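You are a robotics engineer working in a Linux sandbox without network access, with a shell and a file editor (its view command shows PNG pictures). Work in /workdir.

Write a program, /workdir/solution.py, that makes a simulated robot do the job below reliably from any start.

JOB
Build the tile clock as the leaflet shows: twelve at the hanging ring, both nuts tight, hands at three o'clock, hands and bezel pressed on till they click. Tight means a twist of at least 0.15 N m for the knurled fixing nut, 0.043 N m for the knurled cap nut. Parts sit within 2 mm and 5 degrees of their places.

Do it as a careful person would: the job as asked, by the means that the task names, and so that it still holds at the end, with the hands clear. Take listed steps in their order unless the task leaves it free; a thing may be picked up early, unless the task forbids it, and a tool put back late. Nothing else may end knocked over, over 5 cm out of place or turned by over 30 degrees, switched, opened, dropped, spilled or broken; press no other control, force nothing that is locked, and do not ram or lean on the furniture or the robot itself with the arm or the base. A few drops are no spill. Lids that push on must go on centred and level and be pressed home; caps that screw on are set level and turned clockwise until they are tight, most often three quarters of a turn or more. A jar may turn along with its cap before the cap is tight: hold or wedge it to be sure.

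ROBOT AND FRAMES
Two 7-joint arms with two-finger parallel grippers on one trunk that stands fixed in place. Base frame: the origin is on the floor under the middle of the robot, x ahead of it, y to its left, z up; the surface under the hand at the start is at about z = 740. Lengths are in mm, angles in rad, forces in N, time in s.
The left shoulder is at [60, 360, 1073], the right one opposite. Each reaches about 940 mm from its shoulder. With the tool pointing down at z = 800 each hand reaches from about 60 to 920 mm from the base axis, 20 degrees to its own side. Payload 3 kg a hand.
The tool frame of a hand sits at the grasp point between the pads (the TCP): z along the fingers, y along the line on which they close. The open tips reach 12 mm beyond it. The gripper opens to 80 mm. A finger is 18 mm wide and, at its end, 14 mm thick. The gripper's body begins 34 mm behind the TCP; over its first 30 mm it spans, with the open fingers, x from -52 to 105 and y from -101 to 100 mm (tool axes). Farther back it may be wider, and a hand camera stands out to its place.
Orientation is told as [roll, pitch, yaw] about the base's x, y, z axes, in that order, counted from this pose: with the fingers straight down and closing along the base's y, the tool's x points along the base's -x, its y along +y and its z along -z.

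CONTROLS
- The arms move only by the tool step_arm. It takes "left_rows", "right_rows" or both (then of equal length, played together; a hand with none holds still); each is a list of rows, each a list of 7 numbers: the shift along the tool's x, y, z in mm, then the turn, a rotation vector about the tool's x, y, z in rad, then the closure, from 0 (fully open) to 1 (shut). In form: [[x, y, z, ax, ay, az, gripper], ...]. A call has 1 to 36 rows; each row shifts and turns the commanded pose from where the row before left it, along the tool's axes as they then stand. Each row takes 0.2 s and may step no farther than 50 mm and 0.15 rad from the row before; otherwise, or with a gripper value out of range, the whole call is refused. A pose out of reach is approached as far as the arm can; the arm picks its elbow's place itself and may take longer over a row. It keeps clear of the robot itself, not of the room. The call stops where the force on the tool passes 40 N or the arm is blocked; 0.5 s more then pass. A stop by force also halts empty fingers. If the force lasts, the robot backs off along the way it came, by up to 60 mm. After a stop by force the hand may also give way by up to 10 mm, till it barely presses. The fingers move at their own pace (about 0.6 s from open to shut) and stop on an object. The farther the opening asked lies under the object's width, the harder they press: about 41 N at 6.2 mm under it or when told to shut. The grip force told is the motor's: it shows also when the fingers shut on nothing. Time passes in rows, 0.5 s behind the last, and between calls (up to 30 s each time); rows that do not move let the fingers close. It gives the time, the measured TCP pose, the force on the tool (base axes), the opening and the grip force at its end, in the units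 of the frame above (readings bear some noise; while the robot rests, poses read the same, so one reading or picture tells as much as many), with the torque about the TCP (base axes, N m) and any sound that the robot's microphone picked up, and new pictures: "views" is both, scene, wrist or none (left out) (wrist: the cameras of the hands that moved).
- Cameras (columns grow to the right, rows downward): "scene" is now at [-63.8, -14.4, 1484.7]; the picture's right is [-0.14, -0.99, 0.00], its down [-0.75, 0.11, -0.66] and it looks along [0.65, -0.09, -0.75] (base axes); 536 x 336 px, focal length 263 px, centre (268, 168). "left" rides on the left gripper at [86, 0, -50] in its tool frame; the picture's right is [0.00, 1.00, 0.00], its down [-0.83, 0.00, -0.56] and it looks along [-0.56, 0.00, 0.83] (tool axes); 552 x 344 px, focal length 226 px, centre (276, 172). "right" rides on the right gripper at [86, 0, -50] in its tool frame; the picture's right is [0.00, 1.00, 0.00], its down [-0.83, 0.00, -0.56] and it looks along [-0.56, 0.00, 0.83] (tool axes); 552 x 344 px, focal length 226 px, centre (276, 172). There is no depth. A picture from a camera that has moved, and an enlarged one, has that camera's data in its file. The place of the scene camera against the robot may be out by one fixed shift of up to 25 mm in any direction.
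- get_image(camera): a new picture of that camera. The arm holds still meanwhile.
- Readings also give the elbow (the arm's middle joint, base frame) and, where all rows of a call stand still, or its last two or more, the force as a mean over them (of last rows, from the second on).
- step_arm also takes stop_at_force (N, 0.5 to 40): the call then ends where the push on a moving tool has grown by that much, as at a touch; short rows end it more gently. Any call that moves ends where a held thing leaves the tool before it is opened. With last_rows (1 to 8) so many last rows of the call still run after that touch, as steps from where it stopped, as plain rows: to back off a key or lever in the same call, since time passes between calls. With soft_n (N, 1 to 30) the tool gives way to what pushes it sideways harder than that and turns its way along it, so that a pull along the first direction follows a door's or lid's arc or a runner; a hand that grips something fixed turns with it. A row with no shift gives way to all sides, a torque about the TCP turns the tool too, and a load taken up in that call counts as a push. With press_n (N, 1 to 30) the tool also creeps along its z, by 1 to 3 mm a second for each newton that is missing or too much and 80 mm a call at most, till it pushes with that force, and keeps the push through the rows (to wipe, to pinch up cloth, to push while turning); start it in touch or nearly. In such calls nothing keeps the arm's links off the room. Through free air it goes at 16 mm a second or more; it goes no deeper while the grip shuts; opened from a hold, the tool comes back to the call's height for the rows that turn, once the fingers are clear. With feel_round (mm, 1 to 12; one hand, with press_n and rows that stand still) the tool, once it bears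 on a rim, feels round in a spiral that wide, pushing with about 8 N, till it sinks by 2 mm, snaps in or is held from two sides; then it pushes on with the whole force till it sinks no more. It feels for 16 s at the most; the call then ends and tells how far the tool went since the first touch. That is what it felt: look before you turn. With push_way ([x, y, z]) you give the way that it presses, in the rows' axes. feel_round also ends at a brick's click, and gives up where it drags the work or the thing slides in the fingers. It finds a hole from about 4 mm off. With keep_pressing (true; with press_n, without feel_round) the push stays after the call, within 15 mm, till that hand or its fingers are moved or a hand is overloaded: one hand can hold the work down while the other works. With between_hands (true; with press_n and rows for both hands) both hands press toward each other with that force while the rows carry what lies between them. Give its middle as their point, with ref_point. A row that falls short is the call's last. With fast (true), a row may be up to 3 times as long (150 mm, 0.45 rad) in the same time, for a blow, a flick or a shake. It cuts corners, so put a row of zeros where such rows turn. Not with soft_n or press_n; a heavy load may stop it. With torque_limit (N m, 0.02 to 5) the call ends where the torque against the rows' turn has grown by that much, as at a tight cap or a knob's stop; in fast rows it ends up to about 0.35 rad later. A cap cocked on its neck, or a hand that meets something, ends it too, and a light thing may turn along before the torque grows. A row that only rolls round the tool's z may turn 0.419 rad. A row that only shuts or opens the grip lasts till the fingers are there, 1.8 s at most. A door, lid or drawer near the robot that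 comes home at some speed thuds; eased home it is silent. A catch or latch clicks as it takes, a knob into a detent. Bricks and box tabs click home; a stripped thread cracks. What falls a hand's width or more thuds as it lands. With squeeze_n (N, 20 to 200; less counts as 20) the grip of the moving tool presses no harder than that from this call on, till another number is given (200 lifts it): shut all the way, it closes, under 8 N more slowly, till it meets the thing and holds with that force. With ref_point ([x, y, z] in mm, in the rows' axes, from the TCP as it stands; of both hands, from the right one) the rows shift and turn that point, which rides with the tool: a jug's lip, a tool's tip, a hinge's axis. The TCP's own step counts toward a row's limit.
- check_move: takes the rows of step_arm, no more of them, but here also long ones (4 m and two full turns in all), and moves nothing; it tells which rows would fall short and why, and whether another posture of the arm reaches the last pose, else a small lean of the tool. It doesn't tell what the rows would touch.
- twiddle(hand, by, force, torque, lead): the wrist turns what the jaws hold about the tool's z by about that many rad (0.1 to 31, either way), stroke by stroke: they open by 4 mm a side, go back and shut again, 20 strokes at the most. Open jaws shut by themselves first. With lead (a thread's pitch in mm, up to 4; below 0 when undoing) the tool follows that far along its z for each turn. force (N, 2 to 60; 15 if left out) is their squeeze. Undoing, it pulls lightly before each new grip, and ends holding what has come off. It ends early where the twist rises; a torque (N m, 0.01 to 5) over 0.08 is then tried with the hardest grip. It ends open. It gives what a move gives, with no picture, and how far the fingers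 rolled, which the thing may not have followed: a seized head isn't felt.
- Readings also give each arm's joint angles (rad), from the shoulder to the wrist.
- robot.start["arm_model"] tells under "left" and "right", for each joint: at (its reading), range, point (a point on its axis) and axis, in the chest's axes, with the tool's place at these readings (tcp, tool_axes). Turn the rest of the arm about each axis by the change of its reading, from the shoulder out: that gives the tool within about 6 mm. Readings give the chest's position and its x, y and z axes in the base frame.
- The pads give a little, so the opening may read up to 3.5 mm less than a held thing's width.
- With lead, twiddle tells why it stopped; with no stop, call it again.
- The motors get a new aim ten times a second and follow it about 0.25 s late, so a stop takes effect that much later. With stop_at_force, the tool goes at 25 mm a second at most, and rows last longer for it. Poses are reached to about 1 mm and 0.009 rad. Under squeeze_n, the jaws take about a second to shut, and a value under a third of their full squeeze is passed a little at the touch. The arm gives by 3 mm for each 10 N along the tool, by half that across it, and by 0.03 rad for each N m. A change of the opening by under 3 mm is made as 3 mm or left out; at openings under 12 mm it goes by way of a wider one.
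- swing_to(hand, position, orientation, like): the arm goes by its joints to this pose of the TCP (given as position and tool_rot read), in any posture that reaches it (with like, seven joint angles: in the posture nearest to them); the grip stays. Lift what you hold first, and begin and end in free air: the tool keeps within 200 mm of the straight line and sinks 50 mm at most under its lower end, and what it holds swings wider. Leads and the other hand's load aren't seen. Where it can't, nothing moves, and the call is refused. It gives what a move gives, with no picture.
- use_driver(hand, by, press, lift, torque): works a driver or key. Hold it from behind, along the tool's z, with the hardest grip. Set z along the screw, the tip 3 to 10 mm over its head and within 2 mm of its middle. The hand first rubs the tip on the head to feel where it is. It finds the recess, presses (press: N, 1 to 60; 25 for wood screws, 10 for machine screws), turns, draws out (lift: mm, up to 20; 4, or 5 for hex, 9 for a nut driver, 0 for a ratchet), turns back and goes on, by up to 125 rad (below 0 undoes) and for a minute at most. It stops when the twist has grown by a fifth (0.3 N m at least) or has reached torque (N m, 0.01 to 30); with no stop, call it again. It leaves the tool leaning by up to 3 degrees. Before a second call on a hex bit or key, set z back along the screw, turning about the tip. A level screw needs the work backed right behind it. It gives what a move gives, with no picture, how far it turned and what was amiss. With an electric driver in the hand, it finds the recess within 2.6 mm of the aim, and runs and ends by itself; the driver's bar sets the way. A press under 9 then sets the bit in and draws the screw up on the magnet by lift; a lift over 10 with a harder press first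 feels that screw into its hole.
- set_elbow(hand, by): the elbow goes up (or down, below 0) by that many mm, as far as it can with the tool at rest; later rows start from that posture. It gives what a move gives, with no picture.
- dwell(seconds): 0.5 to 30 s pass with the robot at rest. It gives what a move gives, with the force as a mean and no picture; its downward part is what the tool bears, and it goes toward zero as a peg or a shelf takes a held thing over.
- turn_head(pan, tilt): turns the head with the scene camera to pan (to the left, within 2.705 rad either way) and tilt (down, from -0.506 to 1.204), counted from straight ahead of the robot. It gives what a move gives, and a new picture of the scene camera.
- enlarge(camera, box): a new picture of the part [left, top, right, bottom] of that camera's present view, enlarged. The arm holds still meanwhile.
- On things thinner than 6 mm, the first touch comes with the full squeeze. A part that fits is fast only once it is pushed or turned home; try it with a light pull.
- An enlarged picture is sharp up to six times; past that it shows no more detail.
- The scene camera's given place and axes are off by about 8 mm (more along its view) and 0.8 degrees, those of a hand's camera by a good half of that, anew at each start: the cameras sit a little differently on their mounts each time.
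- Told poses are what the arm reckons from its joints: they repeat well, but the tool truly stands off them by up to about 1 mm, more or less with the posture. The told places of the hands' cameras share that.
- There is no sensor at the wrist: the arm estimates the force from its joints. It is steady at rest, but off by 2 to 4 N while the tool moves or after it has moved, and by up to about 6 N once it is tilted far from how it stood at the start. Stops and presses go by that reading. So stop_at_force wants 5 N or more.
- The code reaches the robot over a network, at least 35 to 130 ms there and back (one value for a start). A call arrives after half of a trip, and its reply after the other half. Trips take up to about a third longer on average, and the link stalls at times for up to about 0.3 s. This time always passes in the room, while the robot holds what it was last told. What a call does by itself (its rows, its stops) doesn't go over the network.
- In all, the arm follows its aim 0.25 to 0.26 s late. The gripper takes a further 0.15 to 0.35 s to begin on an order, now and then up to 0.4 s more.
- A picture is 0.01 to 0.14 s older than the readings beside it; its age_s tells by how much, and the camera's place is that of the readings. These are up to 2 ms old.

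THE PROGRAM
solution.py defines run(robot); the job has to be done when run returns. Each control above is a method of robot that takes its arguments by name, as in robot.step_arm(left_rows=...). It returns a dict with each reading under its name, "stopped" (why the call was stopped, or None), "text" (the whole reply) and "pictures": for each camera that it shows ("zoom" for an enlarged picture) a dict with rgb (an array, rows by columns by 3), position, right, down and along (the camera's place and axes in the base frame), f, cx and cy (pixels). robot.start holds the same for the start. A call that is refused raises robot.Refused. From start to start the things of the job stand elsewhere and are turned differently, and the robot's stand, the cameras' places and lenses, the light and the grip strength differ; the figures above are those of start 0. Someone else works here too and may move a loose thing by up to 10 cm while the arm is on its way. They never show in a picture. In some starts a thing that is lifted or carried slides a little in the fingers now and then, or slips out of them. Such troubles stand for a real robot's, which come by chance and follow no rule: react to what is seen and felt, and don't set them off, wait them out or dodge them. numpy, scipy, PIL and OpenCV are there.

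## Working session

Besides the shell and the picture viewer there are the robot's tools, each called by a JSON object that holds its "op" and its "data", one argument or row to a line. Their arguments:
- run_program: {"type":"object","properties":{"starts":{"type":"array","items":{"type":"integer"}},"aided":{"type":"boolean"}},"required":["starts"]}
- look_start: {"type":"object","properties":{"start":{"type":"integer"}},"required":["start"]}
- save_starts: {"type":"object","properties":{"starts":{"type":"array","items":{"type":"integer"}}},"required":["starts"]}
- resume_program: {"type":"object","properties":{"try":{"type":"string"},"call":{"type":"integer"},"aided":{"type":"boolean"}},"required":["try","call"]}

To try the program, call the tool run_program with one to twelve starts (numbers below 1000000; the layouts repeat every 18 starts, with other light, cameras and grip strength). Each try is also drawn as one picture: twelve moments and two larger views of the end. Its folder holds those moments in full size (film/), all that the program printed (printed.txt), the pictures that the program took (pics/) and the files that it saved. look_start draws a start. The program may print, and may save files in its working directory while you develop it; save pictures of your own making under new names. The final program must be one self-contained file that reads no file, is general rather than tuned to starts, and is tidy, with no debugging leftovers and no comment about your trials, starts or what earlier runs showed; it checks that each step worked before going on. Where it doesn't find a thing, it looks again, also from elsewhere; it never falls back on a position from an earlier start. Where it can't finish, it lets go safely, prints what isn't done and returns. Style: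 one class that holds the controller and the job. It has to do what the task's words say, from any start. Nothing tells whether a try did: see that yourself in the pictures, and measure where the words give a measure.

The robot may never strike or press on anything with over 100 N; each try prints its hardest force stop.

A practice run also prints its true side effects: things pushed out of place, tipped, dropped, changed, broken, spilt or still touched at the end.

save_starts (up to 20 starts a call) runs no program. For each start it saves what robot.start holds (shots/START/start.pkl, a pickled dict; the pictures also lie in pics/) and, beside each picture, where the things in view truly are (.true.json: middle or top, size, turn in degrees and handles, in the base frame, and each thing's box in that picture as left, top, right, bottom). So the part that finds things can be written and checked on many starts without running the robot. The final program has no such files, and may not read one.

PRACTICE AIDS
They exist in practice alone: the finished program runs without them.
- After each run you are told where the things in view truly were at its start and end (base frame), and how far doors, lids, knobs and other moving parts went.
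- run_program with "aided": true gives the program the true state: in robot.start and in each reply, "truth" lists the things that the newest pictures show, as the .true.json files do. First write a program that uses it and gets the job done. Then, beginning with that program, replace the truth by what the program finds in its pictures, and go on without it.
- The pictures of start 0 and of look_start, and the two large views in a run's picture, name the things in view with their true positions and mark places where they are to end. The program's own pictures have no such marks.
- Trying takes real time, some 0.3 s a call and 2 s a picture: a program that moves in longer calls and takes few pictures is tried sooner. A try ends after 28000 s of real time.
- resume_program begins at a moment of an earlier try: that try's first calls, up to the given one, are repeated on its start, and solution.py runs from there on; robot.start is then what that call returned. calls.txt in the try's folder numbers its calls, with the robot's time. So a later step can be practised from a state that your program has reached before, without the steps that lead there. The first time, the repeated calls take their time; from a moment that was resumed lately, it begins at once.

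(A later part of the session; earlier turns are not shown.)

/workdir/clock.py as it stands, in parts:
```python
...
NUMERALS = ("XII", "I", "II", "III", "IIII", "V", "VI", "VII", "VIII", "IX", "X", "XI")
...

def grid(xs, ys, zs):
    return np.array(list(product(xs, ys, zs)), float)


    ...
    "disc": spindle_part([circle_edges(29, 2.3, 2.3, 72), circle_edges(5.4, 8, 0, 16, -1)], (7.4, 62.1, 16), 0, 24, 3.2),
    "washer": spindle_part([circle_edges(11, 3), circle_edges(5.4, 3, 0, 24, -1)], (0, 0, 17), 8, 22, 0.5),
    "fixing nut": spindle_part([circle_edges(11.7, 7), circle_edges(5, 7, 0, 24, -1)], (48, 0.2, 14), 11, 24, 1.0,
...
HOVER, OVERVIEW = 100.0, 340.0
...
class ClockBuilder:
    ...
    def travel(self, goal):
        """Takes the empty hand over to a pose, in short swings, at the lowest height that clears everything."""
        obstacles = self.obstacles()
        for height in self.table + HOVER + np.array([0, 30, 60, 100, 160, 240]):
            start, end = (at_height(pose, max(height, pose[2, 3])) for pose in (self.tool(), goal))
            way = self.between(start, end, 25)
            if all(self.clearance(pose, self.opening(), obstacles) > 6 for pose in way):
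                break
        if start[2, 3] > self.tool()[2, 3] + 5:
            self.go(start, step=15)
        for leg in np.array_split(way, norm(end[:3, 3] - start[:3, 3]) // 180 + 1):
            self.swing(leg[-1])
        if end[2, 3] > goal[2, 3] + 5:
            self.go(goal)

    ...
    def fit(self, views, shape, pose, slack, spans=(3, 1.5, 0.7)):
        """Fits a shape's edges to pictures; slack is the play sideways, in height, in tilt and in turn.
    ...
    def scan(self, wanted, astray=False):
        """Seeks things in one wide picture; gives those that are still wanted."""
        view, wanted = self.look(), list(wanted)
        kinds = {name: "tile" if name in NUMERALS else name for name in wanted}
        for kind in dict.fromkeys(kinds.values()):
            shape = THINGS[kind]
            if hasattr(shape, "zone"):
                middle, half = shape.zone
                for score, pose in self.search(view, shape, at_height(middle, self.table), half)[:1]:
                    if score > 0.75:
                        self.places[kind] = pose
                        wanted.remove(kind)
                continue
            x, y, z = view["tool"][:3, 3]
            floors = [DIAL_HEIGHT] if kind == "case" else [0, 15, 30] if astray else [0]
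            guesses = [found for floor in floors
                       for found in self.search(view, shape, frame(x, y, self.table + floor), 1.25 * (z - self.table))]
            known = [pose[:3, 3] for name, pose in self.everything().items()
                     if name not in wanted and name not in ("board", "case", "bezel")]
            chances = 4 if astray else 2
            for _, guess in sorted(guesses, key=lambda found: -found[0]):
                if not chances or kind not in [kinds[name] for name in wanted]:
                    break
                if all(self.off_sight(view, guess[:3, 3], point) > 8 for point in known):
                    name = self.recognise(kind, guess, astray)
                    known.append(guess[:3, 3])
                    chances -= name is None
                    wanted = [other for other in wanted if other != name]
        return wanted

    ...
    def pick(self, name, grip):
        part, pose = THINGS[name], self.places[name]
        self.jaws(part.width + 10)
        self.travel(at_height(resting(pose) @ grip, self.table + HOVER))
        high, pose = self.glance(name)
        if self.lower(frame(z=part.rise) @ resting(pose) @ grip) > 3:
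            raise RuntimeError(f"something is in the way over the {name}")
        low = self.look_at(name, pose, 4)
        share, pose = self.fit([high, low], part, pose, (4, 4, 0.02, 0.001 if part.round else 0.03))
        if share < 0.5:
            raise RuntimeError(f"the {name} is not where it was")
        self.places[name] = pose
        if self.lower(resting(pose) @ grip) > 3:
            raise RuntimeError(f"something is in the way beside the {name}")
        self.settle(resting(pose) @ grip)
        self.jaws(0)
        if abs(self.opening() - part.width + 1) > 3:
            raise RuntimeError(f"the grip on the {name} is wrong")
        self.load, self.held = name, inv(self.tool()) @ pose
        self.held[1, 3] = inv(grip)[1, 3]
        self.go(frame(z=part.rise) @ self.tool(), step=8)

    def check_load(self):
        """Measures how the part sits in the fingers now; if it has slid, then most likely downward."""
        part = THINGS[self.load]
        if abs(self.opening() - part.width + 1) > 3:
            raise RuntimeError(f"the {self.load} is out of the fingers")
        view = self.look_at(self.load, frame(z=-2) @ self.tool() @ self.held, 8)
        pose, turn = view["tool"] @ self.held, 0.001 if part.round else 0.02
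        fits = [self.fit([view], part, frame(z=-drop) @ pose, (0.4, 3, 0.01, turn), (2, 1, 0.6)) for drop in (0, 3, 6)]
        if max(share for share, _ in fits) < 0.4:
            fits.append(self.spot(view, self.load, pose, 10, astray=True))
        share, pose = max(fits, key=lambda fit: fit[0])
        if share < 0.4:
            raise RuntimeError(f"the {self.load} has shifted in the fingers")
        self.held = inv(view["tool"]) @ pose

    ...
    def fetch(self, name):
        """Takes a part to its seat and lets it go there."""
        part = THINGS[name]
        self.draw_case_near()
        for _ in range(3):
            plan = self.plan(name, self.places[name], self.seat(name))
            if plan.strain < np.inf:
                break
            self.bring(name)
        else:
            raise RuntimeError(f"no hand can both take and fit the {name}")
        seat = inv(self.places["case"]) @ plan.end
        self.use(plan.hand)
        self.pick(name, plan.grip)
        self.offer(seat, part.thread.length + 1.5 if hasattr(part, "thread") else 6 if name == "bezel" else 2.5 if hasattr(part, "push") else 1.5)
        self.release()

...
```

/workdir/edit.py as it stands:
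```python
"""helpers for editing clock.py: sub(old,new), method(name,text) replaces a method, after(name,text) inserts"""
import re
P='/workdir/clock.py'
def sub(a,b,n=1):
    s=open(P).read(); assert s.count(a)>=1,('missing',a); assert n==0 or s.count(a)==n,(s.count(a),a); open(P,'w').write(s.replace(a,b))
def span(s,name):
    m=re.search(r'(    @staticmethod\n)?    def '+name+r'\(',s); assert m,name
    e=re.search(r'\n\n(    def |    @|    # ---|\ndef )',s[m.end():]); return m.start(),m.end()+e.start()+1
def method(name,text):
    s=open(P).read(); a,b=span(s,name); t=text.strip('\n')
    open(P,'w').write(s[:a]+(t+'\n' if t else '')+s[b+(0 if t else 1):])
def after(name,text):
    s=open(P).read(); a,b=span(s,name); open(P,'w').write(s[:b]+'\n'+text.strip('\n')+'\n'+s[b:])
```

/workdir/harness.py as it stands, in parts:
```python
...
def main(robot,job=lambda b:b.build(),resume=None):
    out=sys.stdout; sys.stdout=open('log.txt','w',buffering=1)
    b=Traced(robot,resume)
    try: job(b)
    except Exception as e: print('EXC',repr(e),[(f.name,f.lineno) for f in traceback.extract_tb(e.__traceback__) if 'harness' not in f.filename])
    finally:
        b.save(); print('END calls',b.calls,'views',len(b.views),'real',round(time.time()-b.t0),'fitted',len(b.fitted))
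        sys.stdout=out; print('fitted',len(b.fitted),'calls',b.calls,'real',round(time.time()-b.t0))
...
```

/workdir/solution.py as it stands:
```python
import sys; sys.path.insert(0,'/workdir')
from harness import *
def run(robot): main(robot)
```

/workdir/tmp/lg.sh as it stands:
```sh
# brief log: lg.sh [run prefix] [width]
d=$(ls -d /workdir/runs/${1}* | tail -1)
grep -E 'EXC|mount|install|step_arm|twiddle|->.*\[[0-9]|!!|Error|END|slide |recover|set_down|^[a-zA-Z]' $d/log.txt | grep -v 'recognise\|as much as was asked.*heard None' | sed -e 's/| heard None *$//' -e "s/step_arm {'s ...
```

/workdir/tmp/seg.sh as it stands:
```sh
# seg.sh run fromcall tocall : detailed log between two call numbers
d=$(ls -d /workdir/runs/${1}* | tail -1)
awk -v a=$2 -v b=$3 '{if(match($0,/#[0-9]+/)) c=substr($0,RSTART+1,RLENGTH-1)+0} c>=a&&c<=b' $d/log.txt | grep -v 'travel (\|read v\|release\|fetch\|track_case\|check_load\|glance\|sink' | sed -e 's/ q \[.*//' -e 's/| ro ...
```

View /workdir/tmp/a.png

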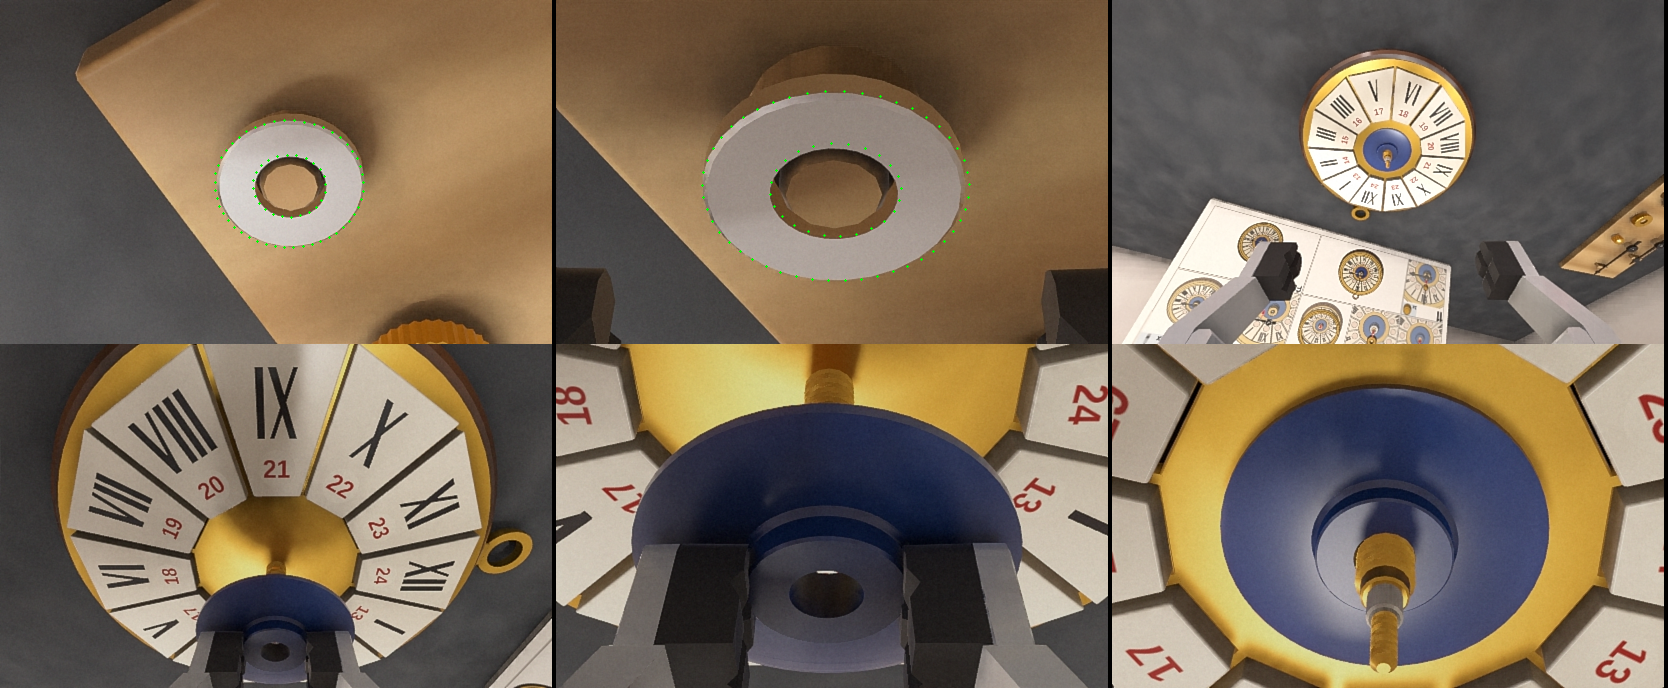

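```bash
cd /workdir && cat > tmp/e.py <<'EOF'
import sys; sys.path.insert(0,'/workdir')
from edit import *
sub('''        for height in self.table + HOVER + np.array([0, 30, 60, 100, 160, 240]):
''','''        sag = min(70 * self.now[self.hand + "_joint angles"][2] ** 2, 80)  # while a swivelled elbow comes upright
        for height in self.table + HOVER + sag + np.array([0, 30, 60, 100, 160, 240]):
''')
sub('''        share, pose = self.fit([high, low], part, pose, (4, 4, 0.02, 0.001 if part.round else 0.03))
''','''        turn = 0.001 if part.round else 0.03
        share, pose = plainest([self.fit([high, low], part, pose, (2, 0.4, 0.005, turn), (1.5, 0.7)),
                                self.fit([high, low], part, pose, (4, 4, 0.03, turn))])
''')
sub('''def grid(xs''','''def plainest(fits):
    """Of some fits, the plainer ones first, the first that is nearly as good as any."""
    best = max(share for share, _ in fits)
    return next(fit for fit in fits if fit[0] >= best - 0.1)


def grid(xs''')
sub('''        share, pose = max(fits, key=lambda fit: fit[0])
        if share < 0.4:''','''        share, pose = plainest(fits)
        if share < 0.4:''')
sub('''(0, 0, 17), 8, 22, 0.5)''','''(0, 0, 17), 8, 22, -0.5)''')
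sub('''                     if name not in wanted and name not in ("board", "case", "bezel")]''','''                     if name not in wanted and not {name, kind} & {"board", "case", "bezel"}]''')
sub('''6 if name == "bezel" else 2.5 if hasattr(part, "push") else 1.5)''','''6 if name == "bezel" else 1.5 if name in NUMERALS else 2.5)''')
EOF
python3 tmp/e.py; cat > tmp/rs.sh <<'EOF'
# rs.sh [run call]: write the dev solution.py (resume or from scratch)
cd /workdir
if [ -n "$1" ]; then r=",resume=('$1',$2)"; fi
printf "import sys; sys.path.insert(0,'/workdir')\nfrom harness import *\ndef run(robot): main(robot$r)\n" > solution.py
python3 -c "import harness"
EOF
bash tmp/rs.sh 031 412
```

```text
(no output)
```

{"op": "resume_program", "data": {
  "try": "031_start1",
  "call": 412
}}

```text
start 1: the program ran to its end; ended at 1290 s after 282 calls; force stops 0; side effects: none; picture: runs/032_start1/film.png
truly, at the start (base frame, mm): round walnut clock case middle [646.0, -73.0, 770.0], turned -83.0 degrees; hour one tile middle [466.0, -128.0, 745.0], turned -72.0 degrees; hour two tile middle [447.0, -288.0, 745.0], turned -82.0 degrees; hour three tile middle [634.0, 131.0, 745.0], turned -96.0 degrees; hour four tile middle [650.0, -244.0, 745.0], turned -111.0 degrees; hour five tile middle [774.0, -377.0, 745.0], turned 84.0 degrees; hour six tile middle [723.0, 102.0, 745.0], turned -56.0 degrees; hour seven tile middle [741.0, -245.0, 745.0], turned -84.0 degrees; hour eight tile middle [781.0, 213.0, 745.0], turned -91.0 degrees; hour nine tile middle [643.0, -359.0, 745.0], turned 162.0 degrees; hour ten tile middle [462.0, 197.0, 745.0], turned -158.0 degrees; hour eleven tile middle [448.0, 40.0, 745.0], turned -88.0 degrees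; hour twelve tile middle [595.0, 216.0, 745.0], turned -12.0 degrees; blue centre disc middle [513.0, 378.0, 760.0], turned -79.0 degrees; thick steel washer middle [517.0, 315.0, 758.0], turned -79.0 degrees; knurled fixing nut middle [564.0, 325.0, 757.0], turned -79.0 degrees
truly, at the end (base frame, mm): round walnut clock case middle [645.0, -74.0, 770.0], turned -83.0 degrees; hour one tile middle [689.0, -101.0, 765.0], turned -113.0 degrees; hour two tile middle [668.0, -128.0, 765.0], turned -143.0 degrees; hour three tile middle [637.0, -141.0, 765.0], turned -173.0 degrees; hour four tile middle [605.0, -135.0, 765.0], turned 157.0 degrees; hour five tile middle [578.0, -115.0, 765.0], turned 127.0 degrees; hour six tile middle [565.0, -84.0, 765.0], turned 97.0 degrees; hour seven tile middle [570.0, -50.0, 765.0], turned 67.0 degrees; hour eight tile middle [591.0, -24.0, 765.0], turned 37.0 degrees; hour nine tile middle [622.0, -11.0, 765.0], turned 7.0 degrees; hour ten tile middle [655.0, -16.0, 765.0], turned -23.0 degrees; hour eleven tile middle [681.0, -37.0, 765.0], turned -53.0 degrees; hour twelve tile middle [694.0, -69.0, 765.0], turned -83.0 degrees; blue centre disc middle [629.0, -77.0, 768.0], turned -148.0 degrees; thick steel washer middle [630.0, -76.0, 773.0], turned -96.0 degrees; knurled fixing nut middle [629.0, -76.0, 778.0], turned -121.0 degrees
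fitted 19 calls 694 real 680
```

```bash
cd /workdir && bash tmp/lg.sh "" 220
```

```text
#412 t551 r0 L install washer -> [0.64 (0.3 -0.2 7.6|-0.0|0.1 -0.0)]
#432 t579 r22 L install fixing nut
#456 twiddle {'by': 8, 'lead': 1.5, 'force': 20, 'torque': 0.2} (628.6 -76.8 795.7|-136.3|-0.3 -0.4) F [3.2, -0.3, 1.8] w 35.70 | None | heard None 7.99
#460 twiddle {'by': 8, 'lead': 1.5, 'force': 20, 'torque': 0.2} (629.1 -76.2 794.4|-135.8|-0.5 0.1) F [1.3, -0.9, 0.8] w 36.70 | None | heard None 7.99
#462 twiddle {'by': 8, 'lead': 1.5, 'force': 20, 'torque': 0.2} (628.7 -76.3 792.7|-136.1|-0.2 -0.4) F [4.0, 1.3, 0.4] w 36.70 | None | heard None 7.99
#467 twiddle {'by': 8, 'lead': 1.5, 'force': 20, 'torque': 0.2} (629.0 -76.1 791.3|-136.0|-0.4 0.1) F [2.0, 1.0, -0.3] w 36.70 | None | heard None 7.99
#473 twiddle {'by': 8, 'lead': 1.5, 'force': 20, 'torque': 0.2} (628.6 -76.3 788.9|-135.5|0.1 -0.1) F [0.7, 2.1, -0.6] w 36.70 | None | heard None 7.99 -> [0.72 (-0.2 -0.4 10.2|-0.0|0.3 0.0)]
#484 t798 r211 L install bezel -> [0.69 (-0.4 0.1 -2.8|0.0|-0.2 0.6)]
#517 step_arm {'press_n': 12} (724.7 -62.9 789.7|24.1|-0.0 -0.5) F [-5.3, -2.8, 13.6] w 0.00 | None 
#518 step_arm {'press_n': 18} (724.7 -62.9 789.6|24.2|-0.1 -0.6) F [-4.9, -3.5, 18.0] w 0.00 | None 
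#519 step_arm {'press_n': 24} (724.9 -62.7 789.6|24.2|-0.1 -0.6) F [-7.6, -4.9, 23.2] w 0.00 | None 
#520 step_arm {'press_n': 30} (725.2 -62.5 789.5|24.3|-0.1 -0.6) F [-11.2, -6.5, 30.5] w 0.00 | None 
#530 step_arm {'press_n': 12} (536.4 -86.7 789.3|29.9|-0.1 -0.4) F [-3.9, -1.9, 12.9] w 0.00 | None 
#531 step_arm {'press_n': 18} (536.5 -86.6 789.2|29.8|-0.1 -0.6) F [-3.5, -2.9, 17.3] w 0.00 | None 
#532 step_arm {'press_n': 24} (536.5 -86.5 789.2|29.8|-0.1 -0.7) F [-6.2, -2.7, 25.8] w 0.00 | None 
#533 step_arm {'press_n': 30} (536.7 -86.4 789.2|29.8|-0.1 -0.7) F [-7.6, -3.6, 30.3] w 0.00 | None 
#545 step_arm {'press_n': 12} (619.2 19.2 789.6|34.3|0.0 -0.1) F [-3.8, -1.7, 11.8] w 0.00 | None 
#546 step_arm {'press_n': 18} (619.4 19.4 789.6|34.3|-0.1 -0.2) F [-3.9, -3.2, 17.1] w 0.00 | None 
#547 step_arm {'press_n': 24} (619.6 19.6 789.5|34.2|-0.1 -0.2) F [-7.3, -5.4, 24.8] w 0.00 | None 
#548 step_arm {'press_n': 30} (619.8 19.9 789.7|34.2|-0.1 -0.3) F [-8.7, -5.2, 30.3] w 0.00 | None 
#557 step_arm {'press_n': 12} (643.2 -169.7 789.6|18.3|0.1 -0.2) F [-2.6, -1.8, 11.7] w 0.00 | None 
#558 step_arm {'press_n': 18} (643.4 -169.5 789.5|18.3|0.2 -0.2) F [-5.0, -2.4, 17.5] w 0.00 | None 
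#559 step_arm {'press_n': 24} (643.6 -169.5 789.5|18.4|0.2 -0.3) F [-4.5, -1.6, 22.7] w 0.00 | None 
#560 step_arm {'press_n': 30} (643.8 -169.4 789.4|18.5|0.2 -0.3) F [-8.0, -2.9, 30.9] w 0.00 | None  -> [0.70 (-0.7 0.5 -3.4|0.0|-0.4 0.1)]
#563 t910 r309 R install hour hand -> [0.86 (0.0 -0.9 20.7|-89.9|-0.0 -0.7)]
#598 step_arm {'press_n': 12} (630.1 -76.3 802.3|-37.6|0.2 -0.1) F [-1.7, 0.9, 12.4] w 7.50 | None 
#599 step_arm {'press_n': 18} (630.2 -76.3 802.1|-37.6|0.2 -0.1) F [-4.2, 2.9, 17.7] w 7.50 | None 
#600 step_arm {'press_n': 24} (630.7 -76.8 801.2|-37.6|0.2 -0.2) F [-2.5, 3.6, 24.6] w 7.50 | None | heard snap  -> [0.84 (0.2 -0.2 20.2|-90.2|-0.1 -0.4)]
#603 t962 r350 L install minute hand
#629 step_arm {'press_n': 8, 'feel_round': 2} (628.9 -75.8 804.6|6.9|-0.2 0.2) F [1.8, 0.5, 2.4] w 13.90 | it sank and bears again, or is held from two sides; the commanded pose is now th  -> [0.51 (0.1 0.2 26.1|-0.2|-0.0 -0.2)]
#638 step_arm {'press_n': 12} (630.8 -76.3 808.0|-37.6|-0.0 -0.3) F [1.4, 0.7, 11.4] w 7.50 | None 
#639 step_arm {'press_n': 18} (630.4 -76.3 806.7|-37.6|-0.0 -0.3) F [-1.7, 3.1, 18.2] w 7.50 | None | heard snap  -> [0.57 (0.3 -0.2 25.2|0.3|0.0 -0.1)]
#642 t1011 r390 L install cap nut
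#668 twiddle {'by': 8, 'lead': 0.7, 'force': 15, 'torque': 0.06} (629.7 -75.4 812.7|-135.0|-0.6 -0.0) F [1.1, 0.2, 2.1] w 22.40 | None | heard None 7.99
#671 twiddle {'by': 8, 'lead': 0.7, 'force': 15, 'torque': 0.06} (629.6 -75.4 811.4|-136.1|0.2 -0.2) F [3.2, 1.2, 1.9] w 21.80 | None | heard None 7.99
#675 twiddle {'by': 8, 'lead': 0.7, 'force': 15, 'torque': 0.06} (629.1 -75.9 811.9|45.1|-0.4 -0.2) F [0.8, -1.0, 0.6] w 21.10 | None | heard None 7.99
#679 twiddle {'by': 8, 'lead': 0.7, 'force': 15, 'torque': 0.06} (629.1 -76.1 810.1|-136.1|-0.3 0.2) F [2.2, -0.9, -0.2] w 21.80 | None | heard None 7.99
#682 twiddle {'by': 8, 'lead': 0.7, 'force': 15, 'torque': 0.06} (628.9 -76.2 809.3|-147.7|-0.2 -0.0) F [1.2, 0.6, 0.1] w 21.80 | the twist at the wrist rose to the torque asked for | heard None 5.78 -> [0.94 (0.3 -1.6 29.4|-0.0|0.1 0.0)]
END calls 694 views 43 real 680 fitted 19
```

```bash
cd /workdir; ls; wc -l clock.py
```

```text
__pycache__
clock.py
dev.py
edit.py
exp.py
harness.py
pics
runs
shots
solution.py
start0
tmp
vis.py
1074 clock.py
```

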